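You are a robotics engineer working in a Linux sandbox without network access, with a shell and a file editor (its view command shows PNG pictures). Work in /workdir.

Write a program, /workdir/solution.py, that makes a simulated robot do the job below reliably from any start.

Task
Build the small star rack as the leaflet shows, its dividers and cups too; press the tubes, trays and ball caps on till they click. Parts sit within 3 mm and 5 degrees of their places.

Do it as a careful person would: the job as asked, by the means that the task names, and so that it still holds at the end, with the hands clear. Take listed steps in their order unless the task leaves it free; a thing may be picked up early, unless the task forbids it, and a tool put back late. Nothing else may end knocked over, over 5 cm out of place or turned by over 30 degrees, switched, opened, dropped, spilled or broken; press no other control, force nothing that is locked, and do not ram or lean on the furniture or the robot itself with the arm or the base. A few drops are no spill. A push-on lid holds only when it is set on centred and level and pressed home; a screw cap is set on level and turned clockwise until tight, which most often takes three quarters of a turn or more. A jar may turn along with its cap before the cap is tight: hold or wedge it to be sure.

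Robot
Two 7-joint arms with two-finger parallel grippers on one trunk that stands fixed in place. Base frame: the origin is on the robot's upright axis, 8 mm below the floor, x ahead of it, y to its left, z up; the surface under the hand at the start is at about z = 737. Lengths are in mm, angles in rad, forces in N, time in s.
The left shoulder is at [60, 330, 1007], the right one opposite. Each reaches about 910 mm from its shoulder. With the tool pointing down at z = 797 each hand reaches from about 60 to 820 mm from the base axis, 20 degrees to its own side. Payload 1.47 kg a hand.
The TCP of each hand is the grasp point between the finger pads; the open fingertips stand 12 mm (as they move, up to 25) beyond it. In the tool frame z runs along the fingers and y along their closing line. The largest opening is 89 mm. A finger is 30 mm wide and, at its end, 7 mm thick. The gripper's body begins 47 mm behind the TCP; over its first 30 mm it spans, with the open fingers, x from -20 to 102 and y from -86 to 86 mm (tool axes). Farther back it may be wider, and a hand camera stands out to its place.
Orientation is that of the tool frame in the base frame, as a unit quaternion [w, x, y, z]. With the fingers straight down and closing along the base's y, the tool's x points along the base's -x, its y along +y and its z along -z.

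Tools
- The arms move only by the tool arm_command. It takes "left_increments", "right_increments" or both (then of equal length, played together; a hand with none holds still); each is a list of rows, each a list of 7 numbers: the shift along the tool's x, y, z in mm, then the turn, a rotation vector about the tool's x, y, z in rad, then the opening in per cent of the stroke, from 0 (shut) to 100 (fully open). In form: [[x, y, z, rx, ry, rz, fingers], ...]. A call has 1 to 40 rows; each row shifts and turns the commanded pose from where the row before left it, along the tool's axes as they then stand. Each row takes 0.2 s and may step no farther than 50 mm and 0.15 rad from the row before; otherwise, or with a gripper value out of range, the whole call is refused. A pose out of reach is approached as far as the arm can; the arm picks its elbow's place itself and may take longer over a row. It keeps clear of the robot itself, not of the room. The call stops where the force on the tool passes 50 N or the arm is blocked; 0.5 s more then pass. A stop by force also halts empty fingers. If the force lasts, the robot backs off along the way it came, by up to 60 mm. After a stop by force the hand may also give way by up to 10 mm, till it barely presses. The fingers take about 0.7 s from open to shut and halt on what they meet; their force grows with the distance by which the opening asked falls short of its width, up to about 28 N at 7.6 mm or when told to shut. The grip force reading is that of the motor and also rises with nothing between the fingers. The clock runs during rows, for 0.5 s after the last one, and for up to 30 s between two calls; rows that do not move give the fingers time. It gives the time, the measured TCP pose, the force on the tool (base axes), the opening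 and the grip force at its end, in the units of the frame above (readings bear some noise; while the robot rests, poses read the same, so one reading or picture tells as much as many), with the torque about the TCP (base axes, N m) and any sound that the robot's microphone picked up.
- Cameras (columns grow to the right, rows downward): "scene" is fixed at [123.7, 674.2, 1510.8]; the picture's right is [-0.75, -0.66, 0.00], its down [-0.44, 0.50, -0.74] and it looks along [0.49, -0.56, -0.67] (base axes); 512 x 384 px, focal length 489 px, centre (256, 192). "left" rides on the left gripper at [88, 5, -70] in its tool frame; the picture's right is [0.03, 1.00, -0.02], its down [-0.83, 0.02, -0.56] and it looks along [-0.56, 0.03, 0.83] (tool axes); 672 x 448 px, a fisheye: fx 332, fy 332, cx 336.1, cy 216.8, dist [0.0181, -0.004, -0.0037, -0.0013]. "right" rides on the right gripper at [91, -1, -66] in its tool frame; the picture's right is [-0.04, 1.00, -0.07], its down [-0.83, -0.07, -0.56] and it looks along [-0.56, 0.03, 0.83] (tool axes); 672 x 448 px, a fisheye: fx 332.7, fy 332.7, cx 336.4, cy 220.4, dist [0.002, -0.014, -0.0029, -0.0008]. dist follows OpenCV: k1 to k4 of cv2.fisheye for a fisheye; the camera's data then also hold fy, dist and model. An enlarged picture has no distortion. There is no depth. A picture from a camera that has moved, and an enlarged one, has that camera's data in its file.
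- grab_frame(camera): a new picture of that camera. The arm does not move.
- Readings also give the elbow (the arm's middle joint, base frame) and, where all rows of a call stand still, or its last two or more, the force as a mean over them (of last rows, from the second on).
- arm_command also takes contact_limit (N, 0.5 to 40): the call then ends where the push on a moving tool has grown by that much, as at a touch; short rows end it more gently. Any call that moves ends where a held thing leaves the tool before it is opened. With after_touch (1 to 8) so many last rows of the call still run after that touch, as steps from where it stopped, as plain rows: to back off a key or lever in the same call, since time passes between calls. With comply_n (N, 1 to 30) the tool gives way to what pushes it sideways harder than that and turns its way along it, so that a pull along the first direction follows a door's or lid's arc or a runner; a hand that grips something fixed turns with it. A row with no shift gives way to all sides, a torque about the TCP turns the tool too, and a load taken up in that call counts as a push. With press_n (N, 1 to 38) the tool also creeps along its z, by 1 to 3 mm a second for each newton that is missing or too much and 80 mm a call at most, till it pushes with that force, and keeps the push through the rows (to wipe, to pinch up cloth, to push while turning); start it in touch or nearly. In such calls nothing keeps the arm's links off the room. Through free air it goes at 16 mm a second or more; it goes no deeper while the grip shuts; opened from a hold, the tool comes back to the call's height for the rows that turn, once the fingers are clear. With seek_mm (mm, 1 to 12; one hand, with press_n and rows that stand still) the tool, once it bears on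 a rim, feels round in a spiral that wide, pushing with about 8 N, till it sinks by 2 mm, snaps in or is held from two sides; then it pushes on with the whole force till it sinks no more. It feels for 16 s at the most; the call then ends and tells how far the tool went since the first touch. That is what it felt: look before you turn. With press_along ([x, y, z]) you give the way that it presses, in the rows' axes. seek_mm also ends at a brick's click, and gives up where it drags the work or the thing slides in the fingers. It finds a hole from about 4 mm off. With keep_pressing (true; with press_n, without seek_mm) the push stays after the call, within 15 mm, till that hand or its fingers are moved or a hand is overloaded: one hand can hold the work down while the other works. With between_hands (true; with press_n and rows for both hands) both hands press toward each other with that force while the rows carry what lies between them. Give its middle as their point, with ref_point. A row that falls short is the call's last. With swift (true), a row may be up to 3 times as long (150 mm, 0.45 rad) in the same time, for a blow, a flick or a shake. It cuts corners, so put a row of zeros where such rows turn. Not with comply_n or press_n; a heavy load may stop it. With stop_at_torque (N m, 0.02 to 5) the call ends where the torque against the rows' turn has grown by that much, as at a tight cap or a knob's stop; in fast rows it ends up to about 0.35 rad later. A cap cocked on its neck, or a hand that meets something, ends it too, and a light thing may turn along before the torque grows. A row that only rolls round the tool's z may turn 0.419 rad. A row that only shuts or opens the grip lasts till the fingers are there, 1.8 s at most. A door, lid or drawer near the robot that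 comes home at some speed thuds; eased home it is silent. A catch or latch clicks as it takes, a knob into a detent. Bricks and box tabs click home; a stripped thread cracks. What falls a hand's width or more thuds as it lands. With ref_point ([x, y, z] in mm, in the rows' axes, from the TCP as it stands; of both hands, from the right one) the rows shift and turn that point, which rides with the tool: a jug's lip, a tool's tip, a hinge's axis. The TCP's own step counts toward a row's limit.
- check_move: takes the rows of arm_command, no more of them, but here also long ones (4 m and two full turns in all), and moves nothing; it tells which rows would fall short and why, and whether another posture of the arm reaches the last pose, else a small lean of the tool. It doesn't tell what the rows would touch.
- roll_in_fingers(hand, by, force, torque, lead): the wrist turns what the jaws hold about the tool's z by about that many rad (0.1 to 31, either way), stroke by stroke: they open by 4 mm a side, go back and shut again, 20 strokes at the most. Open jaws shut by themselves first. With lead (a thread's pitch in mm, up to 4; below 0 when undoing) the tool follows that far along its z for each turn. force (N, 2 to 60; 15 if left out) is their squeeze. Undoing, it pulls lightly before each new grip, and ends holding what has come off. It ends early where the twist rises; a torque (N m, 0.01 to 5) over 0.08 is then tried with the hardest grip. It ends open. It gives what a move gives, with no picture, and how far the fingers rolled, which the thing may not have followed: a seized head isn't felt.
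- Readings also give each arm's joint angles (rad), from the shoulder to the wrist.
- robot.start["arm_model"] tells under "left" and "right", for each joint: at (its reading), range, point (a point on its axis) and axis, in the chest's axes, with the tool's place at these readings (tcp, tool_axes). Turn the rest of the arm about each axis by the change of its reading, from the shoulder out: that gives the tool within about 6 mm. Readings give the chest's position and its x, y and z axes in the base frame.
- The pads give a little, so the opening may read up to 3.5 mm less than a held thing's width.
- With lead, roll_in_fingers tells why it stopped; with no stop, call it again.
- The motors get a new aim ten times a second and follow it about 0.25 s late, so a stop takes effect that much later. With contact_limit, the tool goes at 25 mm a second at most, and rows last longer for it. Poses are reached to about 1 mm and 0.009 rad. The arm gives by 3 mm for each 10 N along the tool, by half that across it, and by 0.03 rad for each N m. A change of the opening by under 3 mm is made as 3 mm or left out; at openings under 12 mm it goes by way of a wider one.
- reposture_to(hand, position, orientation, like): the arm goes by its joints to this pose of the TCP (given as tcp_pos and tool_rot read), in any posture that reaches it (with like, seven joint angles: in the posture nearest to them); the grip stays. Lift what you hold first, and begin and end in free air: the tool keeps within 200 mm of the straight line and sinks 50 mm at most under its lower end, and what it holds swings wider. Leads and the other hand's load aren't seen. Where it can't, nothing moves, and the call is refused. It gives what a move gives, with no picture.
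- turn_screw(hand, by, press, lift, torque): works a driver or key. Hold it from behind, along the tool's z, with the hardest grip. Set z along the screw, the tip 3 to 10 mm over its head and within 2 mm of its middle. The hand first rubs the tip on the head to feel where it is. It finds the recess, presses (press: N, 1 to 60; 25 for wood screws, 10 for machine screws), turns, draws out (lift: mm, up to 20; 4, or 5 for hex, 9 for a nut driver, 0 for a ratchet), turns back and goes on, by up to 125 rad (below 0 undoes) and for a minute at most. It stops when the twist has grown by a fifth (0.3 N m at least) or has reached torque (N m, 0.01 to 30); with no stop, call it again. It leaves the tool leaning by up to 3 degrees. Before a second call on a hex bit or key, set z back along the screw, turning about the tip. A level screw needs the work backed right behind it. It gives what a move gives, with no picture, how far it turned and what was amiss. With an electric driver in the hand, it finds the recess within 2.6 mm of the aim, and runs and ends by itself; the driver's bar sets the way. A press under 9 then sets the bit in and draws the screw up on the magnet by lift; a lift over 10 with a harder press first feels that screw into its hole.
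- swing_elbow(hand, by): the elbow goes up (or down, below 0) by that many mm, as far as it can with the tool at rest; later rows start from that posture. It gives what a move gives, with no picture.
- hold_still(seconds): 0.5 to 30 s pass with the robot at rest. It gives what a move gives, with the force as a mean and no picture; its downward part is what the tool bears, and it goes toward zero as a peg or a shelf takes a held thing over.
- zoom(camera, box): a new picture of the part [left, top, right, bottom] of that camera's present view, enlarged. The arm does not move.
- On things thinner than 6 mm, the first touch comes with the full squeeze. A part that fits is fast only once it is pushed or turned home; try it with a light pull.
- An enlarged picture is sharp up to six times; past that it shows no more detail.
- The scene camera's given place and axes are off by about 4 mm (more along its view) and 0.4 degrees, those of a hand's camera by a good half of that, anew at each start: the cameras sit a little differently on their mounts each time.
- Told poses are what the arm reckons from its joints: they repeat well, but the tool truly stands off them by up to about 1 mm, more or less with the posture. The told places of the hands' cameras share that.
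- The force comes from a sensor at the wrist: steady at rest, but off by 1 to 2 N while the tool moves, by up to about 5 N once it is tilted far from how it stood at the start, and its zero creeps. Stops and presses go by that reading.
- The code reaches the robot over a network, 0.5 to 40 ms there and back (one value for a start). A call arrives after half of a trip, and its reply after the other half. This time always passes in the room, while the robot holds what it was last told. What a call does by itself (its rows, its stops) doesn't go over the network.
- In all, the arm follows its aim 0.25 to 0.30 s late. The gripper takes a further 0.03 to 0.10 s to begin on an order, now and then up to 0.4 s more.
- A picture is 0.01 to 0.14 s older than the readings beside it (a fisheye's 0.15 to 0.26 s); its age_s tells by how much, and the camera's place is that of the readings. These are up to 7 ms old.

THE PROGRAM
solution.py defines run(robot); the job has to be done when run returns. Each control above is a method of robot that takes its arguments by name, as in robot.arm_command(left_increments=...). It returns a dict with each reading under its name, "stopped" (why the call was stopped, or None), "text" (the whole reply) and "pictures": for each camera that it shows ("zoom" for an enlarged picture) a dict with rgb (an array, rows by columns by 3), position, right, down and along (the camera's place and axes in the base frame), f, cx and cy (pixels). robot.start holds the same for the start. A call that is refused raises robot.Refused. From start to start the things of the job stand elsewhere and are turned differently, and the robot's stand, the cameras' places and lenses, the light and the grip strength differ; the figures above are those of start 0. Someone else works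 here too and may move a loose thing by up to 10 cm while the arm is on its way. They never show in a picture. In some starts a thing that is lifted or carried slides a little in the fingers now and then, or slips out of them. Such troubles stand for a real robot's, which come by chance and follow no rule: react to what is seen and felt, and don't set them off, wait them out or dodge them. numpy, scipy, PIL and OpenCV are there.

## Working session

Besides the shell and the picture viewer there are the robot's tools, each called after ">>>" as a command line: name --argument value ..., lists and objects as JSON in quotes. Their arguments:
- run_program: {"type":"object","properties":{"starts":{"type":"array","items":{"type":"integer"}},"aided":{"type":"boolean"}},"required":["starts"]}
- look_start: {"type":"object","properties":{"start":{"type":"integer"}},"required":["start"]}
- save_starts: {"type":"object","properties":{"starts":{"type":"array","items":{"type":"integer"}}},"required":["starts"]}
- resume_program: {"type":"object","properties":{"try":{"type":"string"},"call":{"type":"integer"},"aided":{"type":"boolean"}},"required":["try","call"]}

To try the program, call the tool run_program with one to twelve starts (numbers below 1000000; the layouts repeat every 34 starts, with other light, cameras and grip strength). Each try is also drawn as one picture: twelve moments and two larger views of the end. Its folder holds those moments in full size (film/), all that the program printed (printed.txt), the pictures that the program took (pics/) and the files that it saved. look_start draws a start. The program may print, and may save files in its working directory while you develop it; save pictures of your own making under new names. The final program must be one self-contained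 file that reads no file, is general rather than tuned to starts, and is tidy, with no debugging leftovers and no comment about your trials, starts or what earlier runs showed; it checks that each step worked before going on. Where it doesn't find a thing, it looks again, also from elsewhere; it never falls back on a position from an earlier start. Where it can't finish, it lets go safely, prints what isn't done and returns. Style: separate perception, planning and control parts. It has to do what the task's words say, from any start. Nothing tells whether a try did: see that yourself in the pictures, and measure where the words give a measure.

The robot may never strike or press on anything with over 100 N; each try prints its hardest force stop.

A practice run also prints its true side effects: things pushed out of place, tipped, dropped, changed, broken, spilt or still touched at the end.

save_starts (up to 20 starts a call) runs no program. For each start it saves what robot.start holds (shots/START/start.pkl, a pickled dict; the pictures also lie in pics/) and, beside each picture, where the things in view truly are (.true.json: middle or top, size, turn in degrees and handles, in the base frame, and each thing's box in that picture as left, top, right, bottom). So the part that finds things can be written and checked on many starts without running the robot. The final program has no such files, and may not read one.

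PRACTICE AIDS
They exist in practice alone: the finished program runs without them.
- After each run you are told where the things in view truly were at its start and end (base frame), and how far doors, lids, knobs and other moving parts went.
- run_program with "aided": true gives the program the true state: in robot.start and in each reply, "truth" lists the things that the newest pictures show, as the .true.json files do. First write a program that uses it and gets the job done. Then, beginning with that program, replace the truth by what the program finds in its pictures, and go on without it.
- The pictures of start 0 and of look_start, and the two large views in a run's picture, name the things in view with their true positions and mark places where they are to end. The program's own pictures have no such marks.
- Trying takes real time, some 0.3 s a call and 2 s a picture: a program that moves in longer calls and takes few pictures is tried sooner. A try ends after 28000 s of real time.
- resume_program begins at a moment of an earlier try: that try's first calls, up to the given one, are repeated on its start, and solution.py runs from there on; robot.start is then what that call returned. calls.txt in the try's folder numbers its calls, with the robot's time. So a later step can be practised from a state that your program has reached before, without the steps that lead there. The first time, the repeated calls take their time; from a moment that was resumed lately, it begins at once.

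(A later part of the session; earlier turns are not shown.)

>>> run_program --starts '[103,104,107,109,111,112,114,117,120,121]'

```text
start 103: the program ran to its end; ended at 1267 s after 806 calls; force stops 0; side effects: mini divider1 on the floor; picture: runs/040_start103/film.png
truly, at the start (base frame, mm): pink star tray middle [578.0, 114.0, 760.0], turned 132.0 degrees; purple divider middle [345.0, 175.0, 751.0], turned -159.0 degrees; purple divider middle [314.0, 188.0, 751.0], turned -173.0 degrees; purple divider middle [383.0, 46.0, 751.0], turned -12.0 degrees; purple divider middle [327.0, 31.0, 751.0], turned 157.0 degrees; purple hanging cup middle [312.0, 434.0, 753.0], turned -66.0 degrees; purple hanging cup middle [378.0, -210.0, 753.0], turned 135.0 degrees; yellow star tray middle [516.0, 456.0, 760.0], turned 84.0 degrees; orange star tray middle [621.0, -220.0, 756.0], turned 139.0 degrees; white tube middle [420.0, -75.0, 765.0], turned 23.0 degrees; white tube middle [375.0, 312.0, 765.0], turned 146.0 degrees; white tube middle [463.0, -173.0, 765.0], turned 89.0 degrees; white tube middle [421.0, -115.0, 765.0], turned -70.0 degrees; blue tube middle [368.0, 403.0, 765.0], turned 36.0 degrees; blue tube middle [358.0, 482.0, 765.0], turned 158.0 degrees; blue tube middle [357.0, 376.0, 765.0], turned -19.0 degrees
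truly, at the end (base frame, mm): pink star tray middle [542.0, 142.0, 760.0], turned -97.0 degrees; purple divider middle [543.0, 142.0, 873.0], turned 83.0 degrees; purple divider middle [120.0, -168.0, 30.0], turned 111.0 degrees; purple divider middle [547.0, 182.0, 767.0], turned -97.0 degrees; purple divider middle [537.0, 102.0, 767.0], turned 83.0 degrees; purple hanging cup middle [312.0, 434.0, 753.0], turned -66.0 degrees; purple hanging cup middle [381.0, -214.0, 753.0], turned 135.0 degrees; yellow star tray middle [542.0, 142.0, 866.0], turned 83.0 degrees; orange star tray middle [542.0, 142.0, 972.0], turned 84.0 degrees; white tube middle [612.0, 223.0, 813.0], turned 54.0 degrees; white tube middle [493.0, 237.0, 813.0], turned 131.0 degrees; white tube middle [591.0, 48.0, 813.0], turned 89.0 degrees; white tube middle [472.0, 62.0, 813.0], turned -56.0 degrees; blue tube middle [612.0, 223.0, 919.0], turned 50.0 degrees; blue tube middle [472.0, 62.0, 919.0], turned 129.0 degrees; blue tube middle [492.0, 236.0, 919.0], turned -47.0 degrees
Stopped: no purple divider is to be found.
Steps not done: 8 (purple divider), 9 (w
wall 1742 sim 1268 cpu 138 calls 806

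start 104: the program ran to its end; ended at 1180 s after 858 calls; force stops 0; side effects: none; picture: runs/040_start104/film.png
truly, at the start (base frame, mm): pink star tray middle [625.0, -55.0, 769.0], turned -35.0 degrees; purple divider middle [449.0, 67.0, 761.0], turned 178.0 degrees; purple divider middle [402.0, 90.0, 761.0], turned -34.0 degrees; purple divider middle [443.0, -83.0, 761.0], turned 178.0 degrees; purple divider middle [393.0, -81.0, 761.0], turned -20.0 degrees; purple hanging cup middle [418.0, 312.0, 762.0], turned -54.0 degrees; purple hanging cup middle [394.0, -324.0, 762.0], turned -93.0 degrees; yellow star tray middle [611.0, 317.0, 766.0], turned 78.0 degrees; orange star tray middle [636.0, -310.0, 769.0], turned 48.0 degrees; white tube middle [457.0, -290.0, 774.0], turned 169.0 degrees; white tube middle [453.0, -367.0, 774.0], turned 72.0 degrees; white tube middle [507.0, 294.0, 774.0], turned 162.0 degrees; white tube middle [492.0, -251.0, 774.0], turned 161.0 degrees; blue tube middle [476.0, -179.0, 774.0], turned 63.0 degrees; blue tube middle [497.0, 357.0, 774.0], turned -48.0 degrees; blue tube middle [468.0, 175.0, 774.0], turned 75.0 degrees
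truly, at the end (base frame, mm): pink star tray middle [553.0, -19.0, 769.0], turned -93.0 degrees; purple divider middle [551.0, -59.0, 777.0], turned -93.0 degrees; purple divider middle [553.0, -19.0, 883.0], turned -93.0 degrees; purple divider middle [556.0, 20.0, 777.0], turned 87.0 degrees; purple divider middle [553.0, -20.0, 989.0], turned -93.0 degrees; purple hanging cup middle [559.0, 86.0, 979.0], turned 87.0 degrees; purple hanging cup middle [548.0, -124.0, 979.0], turned -93.0 degrees; yellow star tray middle [553.0, -19.0, 876.0], turned 87.0 degrees; orange star tray middle [553.0, -19.0, 982.0], turned 87.0 degrees; white tube middle [608.0, -110.0, 823.0], turned -175.0 degrees; white tube middle [498.0, 72.0, 823.0], turned 116.0 degrees; white tube middle [618.0, 65.0, 823.0], turned 146.0 degrees; white tube middle [489.0, -104.0, 823.0], turned 176.0 degrees; blue tube middle [489.0, -104.0, 929.0], turned 76.0 degrees; blue tube middle [618.0, 65.0, 929.0], turned 12.0 degrees; blue tube middle [608.0, -110.0, 929.0], turned 29.0 degrees
The rack is built.
wall 1696 sim 1180 cpu 125 calls 858

start 107: the program ran to its end; ended at 4861 s after 2596 calls; force stops 0; side effects: none; picture: runs/040_start107/film.png
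truly, at the start (base frame, mm): pink star tray middle [576.0, 120.0, 773.0], turned -90.0 degrees; purple divider middle [412.0, 156.0, 765.0], turned -24.0 degrees; purple divider middle [335.0, 147.0, 765.0], turned -7.0 degrees; purple divider middle [420.0, 26.0, 765.0], turned 178.0 degrees; purple divider middle [356.0, 1.0, 765.0], turned 148.0 degrees; purple hanging cup middle [392.0, 339.0, 766.0], turned -179.0 degrees; purple hanging cup middle [322.0, -213.0, 766.0], turned 98.0 degrees; yellow star tray middle [589.0, 350.0, 773.0], turned -1.0 degrees; orange star tray middle [593.0, -219.0, 773.0], turned -53.0 degrees; white tube middle [462.0, 253.0, 778.0], turned 171.0 degrees; white tube middle [429.0, -256.0, 778.0], turned -115.0 degrees; white tube middle [455.0, 391.0, 778.0], turned -91.0 degrees; white tube middle [416.0, -210.0, 778.0], turned 176.0 degrees; blue tube middle [451.0, -101.0, 778.0], turned -39.0 degrees; blue tube middle [429.0, -147.0, 778.0], turned 49.0 degrees; blue tube middle [466.0, 439.0, 778.0], turned 122.0 degrees
truly, at the end (base frame, mm): pink star tray middle [517.0, 55.0, 773.0], turned -91.0 degrees; purple divider middle [517.0, 14.0, 781.0], turned 89.0 degrees; purple divider middle [517.0, 54.0, 993.0], turned -91.0 degrees; purple divider middle [519.0, 95.0, 781.0], turned -91.0 degrees; purple divider middle [518.0, 55.0, 887.0], turned 89.0 degrees; purple hanging cup middle [392.0, 339.0, 766.0], turned -179.0 degrees; purple hanging cup middle [322.0, -213.0, 766.0], turned 98.0 degrees; yellow star tray middle [517.0, 55.0, 880.0], turned -91.0 degrees; orange star tray middle [517.0, 55.0, 986.0], turned -91.0 degrees; white tube middle [456.0, -32.0, 827.0], turned -84.0 degrees; white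 tube middle [459.0, 144.0, 827.0], turned -120.0 degrees; white tube middle [576.0, -34.0, 827.0], turned -169.0 degrees; blue tube middle [576.0, -34.0, 933.0], turned -145.0 degrees; blue tube middle [456.0, -32.0, 933.0], turned 64.0 degrees; blue tube middle [579.0, 142.0, 933.0], turned 92.0 degrees; white ball cap middle [870.0, 71.0, 745.0], turned 125.0 degrees
Stopped: no hand can get at the white cap.
Steps not done: 9 (white cap), 10 (purpl
wall 5090 sim 4861 cpu 922 calls 2593

start 109: the program ran to its end; ended at 1034 s after 763 calls; force stops 0; side effects: none; picture: runs/040_start109/film.png
truly, at the start (base frame, mm): pink star tray middle [554.0, -228.0, 773.0], turned 162.0 degrees; purple divider middle [426.0, -94.0, 765.0], turned -27.0 degrees; purple divider middle [397.0, -69.0, 765.0], turned 173.0 degrees; purple divider middle [430.0, -224.0, 765.0], turned 173.0 degrees; purple divider middle [364.0, -233.0, 765.0], turned -5.0 degrees; purple hanging cup middle [416.0, 172.0, 766.0], turned -6.0 degrees; purple hanging cup middle [363.0, -416.0, 766.0], turned -66.0 degrees; yellow star tray middle [632.0, 73.0, 773.0], turned -11.0 degrees; orange star tray middle [620.0, -445.0, 773.0], turned 74.0 degrees; white tube middle [439.0, -466.0, 778.0], turned -143.0 degrees; white tube middle [519.0, 122.0, 778.0], turned 126.0 degrees; white tube middle [460.0, -335.0, 778.0], turned -161.0 degrees; white tube middle [503.0, 195.0, 778.0], turned -3.0 degrees; blue tube middle [412.0, -499.0, 778.0], turned 24.0 degrees; blue tube middle [487.0, 74.0, 778.0], turned -17.0 degrees; blue tube middle [468.0, -386.0, 778.0], turned -56.0 degrees
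truly, at the end (base frame, mm): pink star tray middle [545.0, -121.0, 773.0], turned 83.0 degrees; purple divider middle [550.0, -81.0, 781.0], turned -97.0 degrees; purple divider middle [545.0, -121.0, 887.0], turned 83.0 degrees; purple divider middle [541.0, -161.0, 781.0], turned -97.0 degrees; purple divider middle [544.0, -121.0, 993.0], turned 83.0 degrees; purple hanging cup middle [558.0, -16.0, 983.0], turned 83.0 degrees; purple hanging cup middle [534.0, -226.0, 983.0], turned -97.0 degrees; yellow star tray middle [545.0, -121.0, 879.0], turned 83.0 degrees; orange star tray middle [545.0, -121.0, 986.0], turned 83.0 degrees; white tube middle [615.0, -40.0, 826.0], turned -98.0 degrees; white tube middle [594.0, -215.0, 826.0], turned 96.0 degrees; white tube middle [475.0, -201.0, 826.0], turned -146.0 degrees; white tube middle [496.0, -27.0, 826.0], turned -18.0 degrees; blue tube middle [496.0, -27.0, 932.0], turned 84.0 degrees; blue tube middle [615.0, -41.0, 932.0], turned 11.0 degrees; blue tube middle [594.0, -215.0, 932.0], turned -42.0 degrees
The rack is built.
wall 1541 sim 1034 cpu 109 calls 763

start 111: the program ran to its end; ended at 969 s after 725 calls; force stops 0; side effects: none; picture: runs/040_start111/film.png
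truly, at the start (base frame, mm): pink star tray middle [619.0, 32.0, 771.0], turned 112.0 degrees; purple divider middle [425.0, 92.0, 763.0], turned -145.0 degrees; purple divider middle [360.0, 65.0, 763.0], turned 175.0 degrees; purple divider middle [430.0, -65.0, 763.0], turned 1.0 degrees; purple divider middle [380.0, -80.0, 763.0], turned -159.0 degrees; purple hanging cup middle [377.0, 334.0, 764.0], turned 82.0 degrees; purple hanging cup middle [373.0, -377.0, 764.0], turned -1.0 degrees; yellow star tray middle [660.0, -290.0, 771.0], turned 50.0 degrees; orange star tray middle [601.0, 283.0, 771.0], turned 89.0 degrees; white tube middle [453.0, 234.0, 776.0], turned 127.0 degrees; white tube middle [459.0, -346.0, 776.0], turned -144.0 degrees; white tube middle [463.0, 291.0, 776.0], turned 80.0 degrees; white tube middle [450.0, -256.0, 776.0], turned 127.0 degrees; blue tube middle [472.0, 324.0, 776.0], turned -98.0 degrees; blue tube middle [458.0, 175.0, 776.0], turned -55.0 degrees; blue tube middle [453.0, -303.0, 776.0], turned -75.0 degrees
truly, at the end (base frame, mm): pink star tray middle [554.0, -21.0, 771.0], turned 91.0 degrees; purple divider middle [553.0, 19.0, 779.0], turned -89.0 degrees; purple divider middle [554.0, -22.0, 885.0], turned -89.0 degrees; purple divider middle [555.0, -62.0, 779.0], turned 91.0 degrees; purple divider middle [554.0, -21.0, 991.0], turned -89.0 degrees; purple hanging cup middle [552.0, 84.0, 981.0], turned 91.0 degrees; purple hanging cup middle [557.0, -127.0, 981.0], turned -89.0 degrees; yellow star tray middle [554.0, -21.0, 877.0], turned 91.0 degrees; orange star tray middle [554.0, -21.0, 984.0], turned 91.0 degrees; white tube middle [612.0, 68.0, 824.0], turned 127.0 degrees; white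 tube middle [496.0, -111.0, 824.0], turned -115.0 degrees; white tube middle [492.0, 65.0, 824.0], turned 66.0 degrees; white tube middle [616.0, -108.0, 824.0], turned 143.0 degrees; blue tube middle [612.0, 68.0, 931.0], turned -37.0 degrees; blue tube middle [492.0, 65.0, 931.0], turned -70.0 degrees; blue tube middle [496.0, -111.0, 931.0], turned -60.0 degrees
The rack is built.
wall 1394 sim 969 cpu 109 calls 725

start 112: the program ran to its end; ended at 1183 s after 822 calls; force stops 0; side effects: none; picture: runs/040_start112/film.png
truly, at the start (base frame, mm): pink star tray middle [551.0, -22.0, 773.0], turned -55.0 degrees; purple divider middle [399.0, 104.0, 764.0], turned 167.0 degrees; purple divider middle [361.0, 96.0, 764.0], turned 173.0 degrees; purple divider middle [375.0, -41.0, 764.0], turned 160.0 degrees; purple divider middle [330.0, -48.0, 764.0], turned 171.0 degrees; purple hanging cup middle [422.0, 336.0, 766.0], turned -2.0 degrees; purple hanging cup middle [306.0, -274.0, 766.0], turned -79.0 degrees; yellow star tray middle [568.0, 245.0, 773.0], turned -90.0 degrees; orange star tray middle [555.0, -348.0, 769.0], turned 18.0 degrees; white tube middle [427.0, -222.0, 778.0], turned 129.0 degrees; white tube middle [473.0, 336.0, 778.0], turned 174.0 degrees; white tube middle [414.0, -333.0, 778.0], turned 83.0 degrees; white tube middle [389.0, -186.0, 778.0], turned 94.0 degrees; blue tube middle [460.0, 271.0, 778.0], turned -77.0 degrees; blue tube middle [464.0, 307.0, 778.0], turned -14.0 degrees; blue tube middle [464.0, 175.0, 778.0], turned 113.0 degrees
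truly, at the end (base frame, mm): pink star tray middle [521.0, -16.0, 773.0], turned -82.0 degrees; purple divider middle [516.0, 23.0, 780.0], turned 98.0 degrees; purple divider middle [520.0, -17.0, 993.0], turned 98.0 degrees; purple divider middle [527.0, -56.0, 780.0], turned 98.0 degrees; purple divider middle [521.0, -16.0, 886.0], turned 98.0 degrees; purple hanging cup middle [507.0, 88.0, 982.0], turned 98.0 degrees; purple hanging cup middle [536.0, -120.0, 982.0], turned -82.0 degrees; yellow star tray middle [521.0, -16.0, 879.0], turned -82.0 degrees; orange star tray middle [521.0, -16.0, 985.0], turned 98.0 degrees; white tube middle [568.0, 79.0, 826.0], turned 145.0 degrees; white tube middle [474.0, -112.0, 826.0], turned 121.0 degrees; white tube middle [593.0, -95.0, 826.0], turned 94.0 degrees; blue tube middle [568.0, 79.0, 932.0], turned -91.0 degrees; blue tube middle [474.0, -112.0, 932.0], turned -59.0 degrees; blue tube middle [449.0, 63.0, 932.0], turned 97.0 degrees; blue tube middle [593.0, -95.0, 932.0], turned -29.0 degrees
The rack is built.
wall 1676 sim 1183 cpu 145 calls 822

start 114: the program ran to its end; ended at 1282 s after 952 calls; force stops 0; side effects: none; picture: runs/040_start114/film.png
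truly, at the start (base frame, mm): pink star tray middle [570.0, 30.0, 770.0], turned -118.0 degrees; purple divider middle [399.0, 81.0, 761.0], turned -179.0 degrees; purple divider middle [360.0, 63.0, 761.0], turned 178.0 degrees; purple divider middle [400.0, -69.0, 761.0], turned -180.0 degrees; purple divider middle [350.0, -69.0, 761.0], turned -180.0 degrees; purple hanging cup middle [369.0, 296.0, 763.0], turned 179.0 degrees; purple hanging cup middle [348.0, -365.0, 763.0], turned 38.0 degrees; yellow star tray middle [587.0, -202.0, 770.0], turned 165.0 degrees; orange star tray middle [575.0, 284.0, 770.0], turned -83.0 degrees; white tube middle [440.0, 237.0, 775.0], turned 106.0 degrees; white tube middle [422.0, -208.0, 775.0], turned 86.0 degrees; white tube middle [443.0, 288.0, 775.0], turned -37.0 degrees; white tube middle [417.0, -253.0, 775.0], turned -120.0 degrees; blue tube middle [420.0, -348.0, 775.0], turned -126.0 degrees; blue tube middle [436.0, 339.0, 775.0], turned -106.0 degrees; blue tube middle [419.0, -299.0, 775.0], turned -113.0 degrees
truly, at the end (base frame, mm): pink star tray middle [528.0, 3.0, 770.0], turned 90.0 degrees; purple divider middle [528.0, -37.0, 777.0], turned -90.0 degrees; purple divider middle [529.0, 3.0, 990.0], turned 89.0 degrees; purple divider middle [529.0, 43.0, 777.0], turned -90.0 degrees; purple divider middle [529.0, 2.0, 884.0], turned 89.0 degrees; purple hanging cup middle [530.0, 108.0, 980.0], turned 89.0 degrees; purple hanging cup middle [529.0, -103.0, 980.0], turned -91.0 degrees; yellow star tray middle [528.0, 3.0, 876.0], turned -91.0 degrees; orange star tray middle [528.0, 3.0, 982.0], turned -91.0 degrees; white tube middle [589.0, 90.0, 823.0], turned 91.0 degrees; white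 tube middle [587.0, -86.0, 823.0], turned 48.0 degrees; white tube middle [468.0, -85.0, 823.0], turned -85.0 degrees; white tube middle [469.0, 91.0, 823.0], turned -93.0 degrees; blue tube middle [467.0, -85.0, 929.0], turned -80.0 degrees; blue tube middle [589.0, 90.0, 929.0], turned -136.0 degrees; blue tube middle [587.0, -86.0, 929.0], turned -96.0 degrees
The rack is built.
wall 1903 sim 1282 cpu 136 calls 952

start 117: the program ran to its end; ended at 1180 s after 867 calls; force stops 0; side effects: none; picture: runs/040_start117/film.png
truly, at the start (base frame, mm): pink star tray middle [572.0, 57.0, 774.0], turned -156.0 degrees; purple divider middle [441.0, 44.0, 766.0], turned -160.0 degrees; purple divider middle [391.0, 45.0, 766.0], turned -167.0 degrees; purple divider middle [460.0, -110.0, 766.0], turned -169.0 degrees; purple divider middle [420.0, -90.0, 766.0], turned 179.0 degrees; purple hanging cup middle [383.0, 301.0, 767.0], turned 165.0 degrees; purple hanging cup middle [434.0, -314.0, 767.0], turned 13.0 degrees; yellow star tray middle [589.0, 351.0, 771.0], turned 91.0 degrees; orange star tray middle [702.0, -278.0, 774.0], turned -22.0 degrees; white tube middle [525.0, -219.0, 779.0], turned 162.0 degrees; white tube middle [560.0, -293.0, 779.0], turned 156.0 degrees; white tube middle [469.0, 261.0, 779.0], turned -146.0 degrees; white tube middle [469.0, 351.0, 779.0], turned -77.0 degrees; blue tube middle [462.0, 176.0, 779.0], turned 108.0 degrees; blue tube middle [521.0, -250.0, 779.0], turned 48.0 degrees; blue tube middle [473.0, 216.0, 779.0], turned -132.0 degrees
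truly, at the end (base frame, mm): pink star tray middle [561.0, -7.0, 774.0], turned -85.0 degrees; purple divider middle [566.0, -47.0, 782.0], turned -85.0 degrees; purple divider middle [561.0, -7.0, 888.0], turned -85.0 degrees; purple divider middle [558.0, 33.0, 782.0], turned -85.0 degrees; purple divider middle [562.0, -7.0, 994.0], turned 96.0 degrees; purple hanging cup middle [551.0, 98.0, 984.0], turned 96.0 degrees; purple hanging cup middle [572.0, -112.0, 984.0], turned -84.0 degrees; yellow star tray middle [561.0, -7.0, 881.0], turned 96.0 degrees; orange star tray middle [561.0, -7.0, 987.0], turned 96.0 degrees; white tube middle [629.0, -89.0, 827.0], turned 176.0 degrees; white tube middle [510.0, -100.0, 827.0], turned 170.0 degrees; white tube middle [494.0, 75.0, 827.0], turned -153.0 degrees; white tube middle [613.0, 87.0, 827.0], turned -106.0 degrees; blue tube middle [613.0, 87.0, 934.0], turned 108.0 degrees; blue tube middle [510.0, -100.0, 934.0], turned 64.0 degrees; blue tube middle [493.0, 75.0, 934.0], turned -146.0 degrees
The rack is built.
wall 1727 sim 1180 cpu 146 calls 867

start 120: the program ran to its end; ended at 1051 s after 769 calls; force stops 0; side effects: none; picture: runs/040_start120/film.png
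truly, at the start (base frame, mm): pink star tray middle [602.0, -29.0, 768.0], turned 81.0 degrees; purple divider middle [388.0, 27.0, 760.0], turned 34.0 degrees; purple divider middle [338.0, 10.0, 760.0], turned -138.0 degrees; purple divider middle [413.0, -121.0, 760.0], turned -30.0 degrees; purple divider middle [360.0, -126.0, 760.0], turned 150.0 degrees; purple hanging cup middle [330.0, 109.0, 761.0], turned 177.0 degrees; purple hanging cup middle [364.0, -422.0, 761.0], turned 16.0 degrees; yellow star tray middle [606.0, -343.0, 768.0], turned 19.0 degrees; orange star tray middle [547.0, 251.0, 768.0], turned -38.0 degrees; white tube middle [429.0, 155.0, 773.0], turned -130.0 degrees; white tube middle [409.0, 187.0, 773.0], turned 86.0 degrees; white tube middle [472.0, -322.0, 773.0], turned 8.0 degrees; white tube middle [464.0, -269.0, 773.0], turned 174.0 degrees; blue tube middle [469.0, -237.0, 773.0], turned -14.0 degrees; blue tube middle [412.0, 304.0, 773.0], turned 121.0 degrees; blue tube middle [383.0, 237.0, 773.0], turned 72.0 degrees
truly, at the end (base frame, mm): pink star tray middle [525.0, -39.0, 768.0], turned 96.0 degrees; purple divider middle [522.0, 0.0, 776.0], turned 96.0 degrees; purple divider middle [526.0, -39.0, 882.0], turned -84.0 degrees; purple divider middle [530.0, -79.0, 776.0], turned -84.0 degrees; purple divider middle [525.0, -40.0, 988.0], turned 96.0 degrees; purple hanging cup middle [515.0, 66.0, 978.0], turned 96.0 degrees; purple hanging cup middle [536.0, -144.0, 978.0], turned -84.0 degrees; yellow star tray middle [525.0, -39.0, 874.0], turned 96.0 degrees; orange star tray middle [525.0, -39.0, 981.0], turned -84.0 degrees; white tube middle [576.0, 54.0, 821.0], turned -160.0 degrees; white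 tube middle [475.0, -133.0, 821.0], turned 57.0 degrees; white tube middle [457.0, 42.0, 821.0], turned 54.0 degrees; white tube middle [594.0, -121.0, 821.0], turned -156.0 degrees; blue tube middle [594.0, -121.0, 928.0], turned 0.0 degrees; blue tube middle [576.0, 55.0, 928.0], turned 92.0 degrees; blue tube middle [456.0, 42.0, 928.0], turned 57.0 degrees
The rack is built.
wall 1560 sim 1051 cpu 112 calls 769

start 121: the program ran to its end; ended at 1079 s after 778 calls; force stops 0; side effects: none; picture: runs/040_start121/film.png
truly, at the start (base frame, mm): pink star tray middle [683.0, -33.0, 770.0], turned 8.0 degrees; purple divider middle [515.0, 89.0, 761.0], turned 175.0 degrees; purple divider middle [465.0, 93.0, 761.0], turned 175.0 degrees; purple divider middle [502.0, -61.0, 761.0], turned 175.0 degrees; purple divider middle [473.0, -45.0, 761.0], turned 166.0 degrees; purple hanging cup middle [492.0, 345.0, 763.0], turned 173.0 degrees; purple hanging cup middle [410.0, -337.0, 763.0], turned -84.0 degrees; yellow star tray middle [709.0, 209.0, 770.0], turned 98.0 degrees; orange star tray middle [737.0, -242.0, 766.0], turned -71.0 degrees; white tube middle [515.0, -255.0, 775.0], turned 58.0 degrees; white tube middle [543.0, -264.0, 775.0], turned 174.0 degrees; white tube middle [562.0, 237.0, 775.0], turned 161.0 degrees; white tube middle [598.0, 345.0, 775.0], turned 83.0 degrees; blue tube middle [503.0, -194.0, 775.0], turned -81.0 degrees; blue tube middle [538.0, 206.0, 775.0], turned 107.0 degrees; blue tube middle [590.0, 298.0, 775.0], turned -142.0 degrees
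truly, at the end (base frame, mm): pink star tray middle [600.0, -25.0, 770.0], turned 85.0 degrees; purple divider middle [600.0, -24.0, 990.0], turned -95.0 degrees; purple divider middle [600.0, -25.0, 884.0], turned 85.0 degrees; purple divider middle [597.0, -64.0, 777.0], turned -95.0 degrees; purple divider middle [604.0, 15.0, 777.0], turned -95.0 degrees; purple hanging cup middle [610.0, 80.0, 980.0], turned 85.0 degrees; purple hanging cup middle [592.0, -130.0, 980.0], turned -95.0 degrees; yellow star tray middle [600.0, -25.0, 876.0], turned 85.0 degrees; orange star tray middle [600.0, -25.0, 982.0], turned -95.0 degrees; white tube middle [533.0, -107.0, 823.0], turned 72.0 degrees; white tube middle [653.0, -117.0, 823.0], turned 99.0 degrees; white tube middle [548.0, 68.0, 823.0], turned 146.0 degrees; white tube middle [668.0, 58.0, 823.0], turned 128.0 degrees; blue tube middle [653.0, -117.0, 929.0], turned -156.0 degrees; blue tube middle [548.0, 68.0, 929.0], turned 91.0 degrees; blue tube middle [668.0, 58.0, 929.0], turned 156.0 degrees
The rack is built.
wall 1555 sim 1079 cpu 112 calls 778
```

```bash
cd /workdir; ./st 40 | sed 's/ [0-9]*[a-z][a-z]:s[.0-9]\(P!\)\? / /g; s/ [0-9]*[a-z][a-z]:s[.0-9]\(P!\)\? / /g' | cut -c1-330; grep -nE "RECOVER|HEARD thud|STEP (2|5|8)|tumbled|pick\? purple div|HAND|DRAG|SHOVE|RELAY|STOP" runs/040_start103/log.txt | grep -v "push on" | cut -c1-150 | head -50
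```

```text
103 u 1tr:(Rcap)DD 3tu:s10s9s.P! 3tu:s10s!8. 5di:[thud]<X438> 6tu:s10s11s.P! 7tr:s.P! 8di:<X740> 8di:<X760> 8di:H[thud]<X820> 8di:u<X845> 8di:<X845> 8di:<X845> 8di:<X845> 8di:<X845> 8di:<X845> 8di:(Rdiv)H<X914>D 8di:u<X980> 8di:H<X1023> 8di:[thud]
104 u 1tr:(Rcap)DD 3tu:s.P! 5di:s29s29s31s29s. 6tu:s8s8s.P! 7tr:s.P! 9ca:us.P! 9ca:s7s8s9s8s7s.P! 10cu:s.
107  1tr:D 3tu:s11s.P! 3tu:s10s.P! 6tu:s11s10s.P! 8di:s. 9ca:(Rcap)Ds.P! 9ca:(Rcap)D[thud]<X1048> 9ca:u(Rcap)G<X1376> 9ca:(Rcap)G<X1384> 9ca:uuu<X1786> 9ca:<X2155> 9ca:uu<X2602> 9ca:u<X2982> 9ca:uu<X3413> 9ca:uu<X3525> 9ca:<X3909> 9ca:u<X4350> 9ca:uuu<X4750> 9ca:(Rcap)Gu
109 u 1tr:(Rcap)D 3tu:(Rcap)s.P! 4tr:s.P! 6tu:(Rcap)s.P! 6tu:s11s12s.P! 9ca:<X684>D 9ca:s7s.P! 9ca:s.Pu! 10cu:s4{s0.79 1.7 2.6} 10cu:s.
111 uu 1tr:D 3tu:s.P! 3tu:us.P! 6tu:s.P! 7tr:s.P! 9ca:s.P! 10cu:us.
112 u 1tr:D 2di:us. 3tu:s.P! 6tu:s.P! 8di:s. 9ca:(Rcap)Ds.P! 9ca:(Rcap)<X935> 9ca:(Rcap)<X965> 9ca:(Rcap)<X1002> 9ca:(Rcap)Ds.P! 10cu:s.{s0.75 1.0 2.4} 10cu:s.
114 uu 1tr:D 3tu:s11s12s11s12s.P! 3tu:<X264> 3tu:s11s11s12s12s11s11s11s11s12s.P! 5di:s31s30s32s31s2 6tu:s11s.P! 8di:s. 9ca:s7s.P! 9ca:<X900> 9ca:(Rcap)<X1048> 9ca:(Rcap)<X1082> 9ca:(Rcap)Dus.P! 10cu:s.
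117 u 1tr:D 3tu:us.P! 3tu:s10s.P! 6tu:s.P! 7tr:s.P! 8di:<X647> 8di:s31s5 9ca:(Rcap)Ds.P! 9ca:(Rcap)Ds.P! 9ca:(Rcap)D<X990> 10cu:<X1105> 10cu:s.
120 u 1tr:D 3tu:s.P! 3tu:s9s10s10s11s.P! 6tu:s.P! 6tu:s10s.P! 8di:s1{s0.68 1.2 2.6} 9ca:us.P! 9ca:(Rcap)Ds.P! 10cu:s12s.u
121 u 1tr:D 3tu:us11s10s.P! 4tr:s.P! 5di:s28s. 6tu:s9s9s.P! 8di:s. 9ca:(Rcap)Ds.P! 10cu:<X1005> 10cu:s.{s0.64 3.2 2.4} 10cu:s.{s0.81 1.3 2.3}
18:  40.2 #27 RELAY white cap
60: 138.4 #69 == STEP 2 purple divider cpu 42
63: 138.4 #69  pick? purple divider [326.  32. 749.] left grasp 3 w3 lean 0 slant -0.00 cost 0.6
66: 143.4 #73  pick? purple divider [327.  31. 749.] left grasp 3 w3 lean 0 slant -0.01 cost 0.6
87: 169.3 #91 == STEP 2 purple divider cpu 44
90: 169.3 #91  pick? purple divider [382.  47. 749.] left grasp 3 w3 lean 0 slant 0.00 cost 0.4
93: 174.2 #95  pick? purple divider [382.  46. 749.] left grasp 3 w3 lean 0 slant -0.01 cost 0.4
287: 422.3 #301 == STEP 5 purple divider cpu 57
290: 422.3 #301  pick? purple divider [343. 177. 748.] left grasp 2 w3 lean 15 slant 0.00 cost 1.6
293: 427.1 #306  pick? purple divider [345. 176. 749.] left grasp 2 w3 lean 15 slant -0.00 cost 1.6
301: 438.7 #314    HEARD thud
302: 438.7 #314    STOP stopped in row 7 (left hand): the held thing left the tool; the commanded pose is now the measured one
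303: 438.7 #314 RECOVER the purple divider is not in the left hand
304: 438.7 #314 == STEP 5 purple divider cpu 58
311: 446.9 #321  pick? purple divider [409. 135. 749.] left grasp 3 w3 lean 0 slant -0.00 cost 2.0
314: 451.3 #325  pick? purple divider [409. 135. 749.] left grasp 3 w3 lean 0 slant -0.00 cost 2.0
515: 726.5 #547 == STEP 8 purple divider cpu 72
518: 726.5 #547  pick? purple divider [313. 190. 748.] left grasp 4 w3 lean 15 slant -0.00 cost 1.1
521: 731.2 #551  pick? purple divider [313. 190. 748.] left grasp 4 w3 lean 15 slant -0.01 cost 1.1
526: 740.0 #556    STOP stopped in row 5 (left hand): the held thing left the tool; the commanded pose is now the measured one
527: 740.0 #556 RECOVER the purple divider is not in the left hand
529: 741.2 #557 == STEP 8 purple divider cpu 73
536: 746.7 #564  pick? purple divider [312. 189. 749.] left grasp 4 w3 lean 15 slant -0.01 cost 0.9
539: 749.0 #568  pick? purple divider [313. 189. 749.] left grasp 4 w3 lean 15 slant 0.01 cost 1.1
547: 760.1 #576    STOP stopped in row 5 (left hand): the held thing left the tool; the commanded pose is now the measured one
548: 760.1 #576 RECOVER the purple divider is not in the left hand
549: 760.1 #576 == STEP 8 purple divider cpu 76
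556: 765.7 #583  pick? purple divider [340. 206. 732.] None
557: 765.7 #583  pick? purple divider [340. 206. 732.] left grasp 0 w30 lean 15 slant 0.00 cost 5.2
560: 770.3 #587  pick? purple divider [340. 206. 732.] left grasp 0 w30 lean 15 slant -0.00 cost 5.1
568: 782.6 #594  HAND_OVER
584: 820.5 #614    HEARD thud, thud
585: 820.5 #614    STOP stopped in row 13 (right hand): the held thing left the tool; the commanded pose is now the measured one
586: 820.5 #614 RECOVER the purple divider is not in the right hand
587: 820.5 #614 == STEP 8 purple divider cpu 83
597: 845.8 #627  pick? purple divider [573. -74. 731.] None
598: 845.8 #627  pick? purple divider [573. -74. 731.] right grasp 0 w30 lean 30 slant 0.00 cost 6.0
599: 845.8 #627 RECOVER the right arm has no way to where it should go
600: 845.8 #627 == STEP 8 purple divider cpu 86
603: 845.8 #627  pick? purple divider [573. -74. 731.] None
604: 845.8 #627  pick? purple divider [573. -74. 731.] right grasp 0 w30 lean 30 slant -0.00 cost 6.1
605: 845.8 #627 RECOVER the right arm has no way to where it should go
606: 845.8 #627 == STEP 8 purple divider cpu 87
609: 845.8 #627  pick? purple divider [573. -74. 731.] None
610: 845.8 #627  pick? purple divider [573. -74. 731.] right grasp 0 w30 lean 30 slant 0.00 cost 10.0
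611: 845.8 #627 RECOVER the right arm has no way to where it should go
612: 845.8 #627 == STEP 8 purple divider cpu 88
615: 845.8 #627  pick? purple divider [573. -74. 731.] None
616: 845.8 #627  pick? purple divider [573. -74. 731.] right grasp 0 w30 lean 30 slant -0.00 cost 10.1
617: 845.8 #627 RECOVER the right arm has no way to where it should go
```

```bash
cd /workdir && ls src && wc -l src/*
```

```text
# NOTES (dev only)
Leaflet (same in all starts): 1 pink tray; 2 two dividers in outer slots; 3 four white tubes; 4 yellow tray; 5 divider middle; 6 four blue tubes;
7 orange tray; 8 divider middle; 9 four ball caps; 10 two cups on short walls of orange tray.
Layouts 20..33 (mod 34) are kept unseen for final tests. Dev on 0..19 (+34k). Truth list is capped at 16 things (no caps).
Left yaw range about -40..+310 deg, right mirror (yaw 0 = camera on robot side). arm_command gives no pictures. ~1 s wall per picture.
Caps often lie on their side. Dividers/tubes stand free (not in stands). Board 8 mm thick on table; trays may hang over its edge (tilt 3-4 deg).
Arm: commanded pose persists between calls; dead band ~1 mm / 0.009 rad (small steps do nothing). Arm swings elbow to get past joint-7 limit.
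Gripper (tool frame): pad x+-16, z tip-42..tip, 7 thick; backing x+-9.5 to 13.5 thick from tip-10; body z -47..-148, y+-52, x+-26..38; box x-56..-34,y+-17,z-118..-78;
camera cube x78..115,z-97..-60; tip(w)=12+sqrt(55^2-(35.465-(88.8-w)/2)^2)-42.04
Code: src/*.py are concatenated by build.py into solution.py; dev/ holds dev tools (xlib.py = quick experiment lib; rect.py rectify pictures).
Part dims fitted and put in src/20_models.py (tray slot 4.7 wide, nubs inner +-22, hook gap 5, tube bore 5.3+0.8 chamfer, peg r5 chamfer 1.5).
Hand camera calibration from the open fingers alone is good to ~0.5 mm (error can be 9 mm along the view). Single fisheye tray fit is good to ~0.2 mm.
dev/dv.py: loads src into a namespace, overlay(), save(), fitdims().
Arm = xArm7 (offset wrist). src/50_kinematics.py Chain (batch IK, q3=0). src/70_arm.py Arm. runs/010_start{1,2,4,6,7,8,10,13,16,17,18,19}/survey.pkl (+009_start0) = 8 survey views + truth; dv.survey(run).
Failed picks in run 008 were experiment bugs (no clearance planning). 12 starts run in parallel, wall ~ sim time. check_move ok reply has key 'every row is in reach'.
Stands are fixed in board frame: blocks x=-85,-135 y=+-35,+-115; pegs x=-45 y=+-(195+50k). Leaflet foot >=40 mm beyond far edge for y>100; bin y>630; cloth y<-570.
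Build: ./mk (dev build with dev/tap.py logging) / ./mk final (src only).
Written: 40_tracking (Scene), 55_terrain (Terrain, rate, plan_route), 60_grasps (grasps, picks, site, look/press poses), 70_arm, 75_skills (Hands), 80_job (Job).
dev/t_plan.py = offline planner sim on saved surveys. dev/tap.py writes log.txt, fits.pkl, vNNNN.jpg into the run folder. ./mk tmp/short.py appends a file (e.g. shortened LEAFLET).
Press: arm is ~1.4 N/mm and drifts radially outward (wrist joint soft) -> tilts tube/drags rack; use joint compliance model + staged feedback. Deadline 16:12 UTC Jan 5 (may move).
dev/ed.py: sub(filenum,a,b), put(filenum,defname,newtext). ./mkres RUN START CALL [extra.py] builds a resume program from saved job state (call numbers of '== STEP' lines).
10_geometry.py
20_models.py
30_fitting.py
35_finding.py
38_tumbled.py
40_tracking.py
50_kinematics.py
55_terrain.py
60_grasps.py
70_arm.py
75_skills.py
80_job.py
   254 src/10_geometry.py
   208 src/20_models.py
   240 src/30_fitting.py
   304 src/35_finding.py
    80 src/38_tumbled.py
   232 src/40_tracking.py
   108 src/50_kinematics.py
   200 src/55_terrain.py
   547 src/60_grasps.py
   172 src/70_arm.py
   448 src/75_skills.py
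   207 src/80_job.py
  3000 total
```

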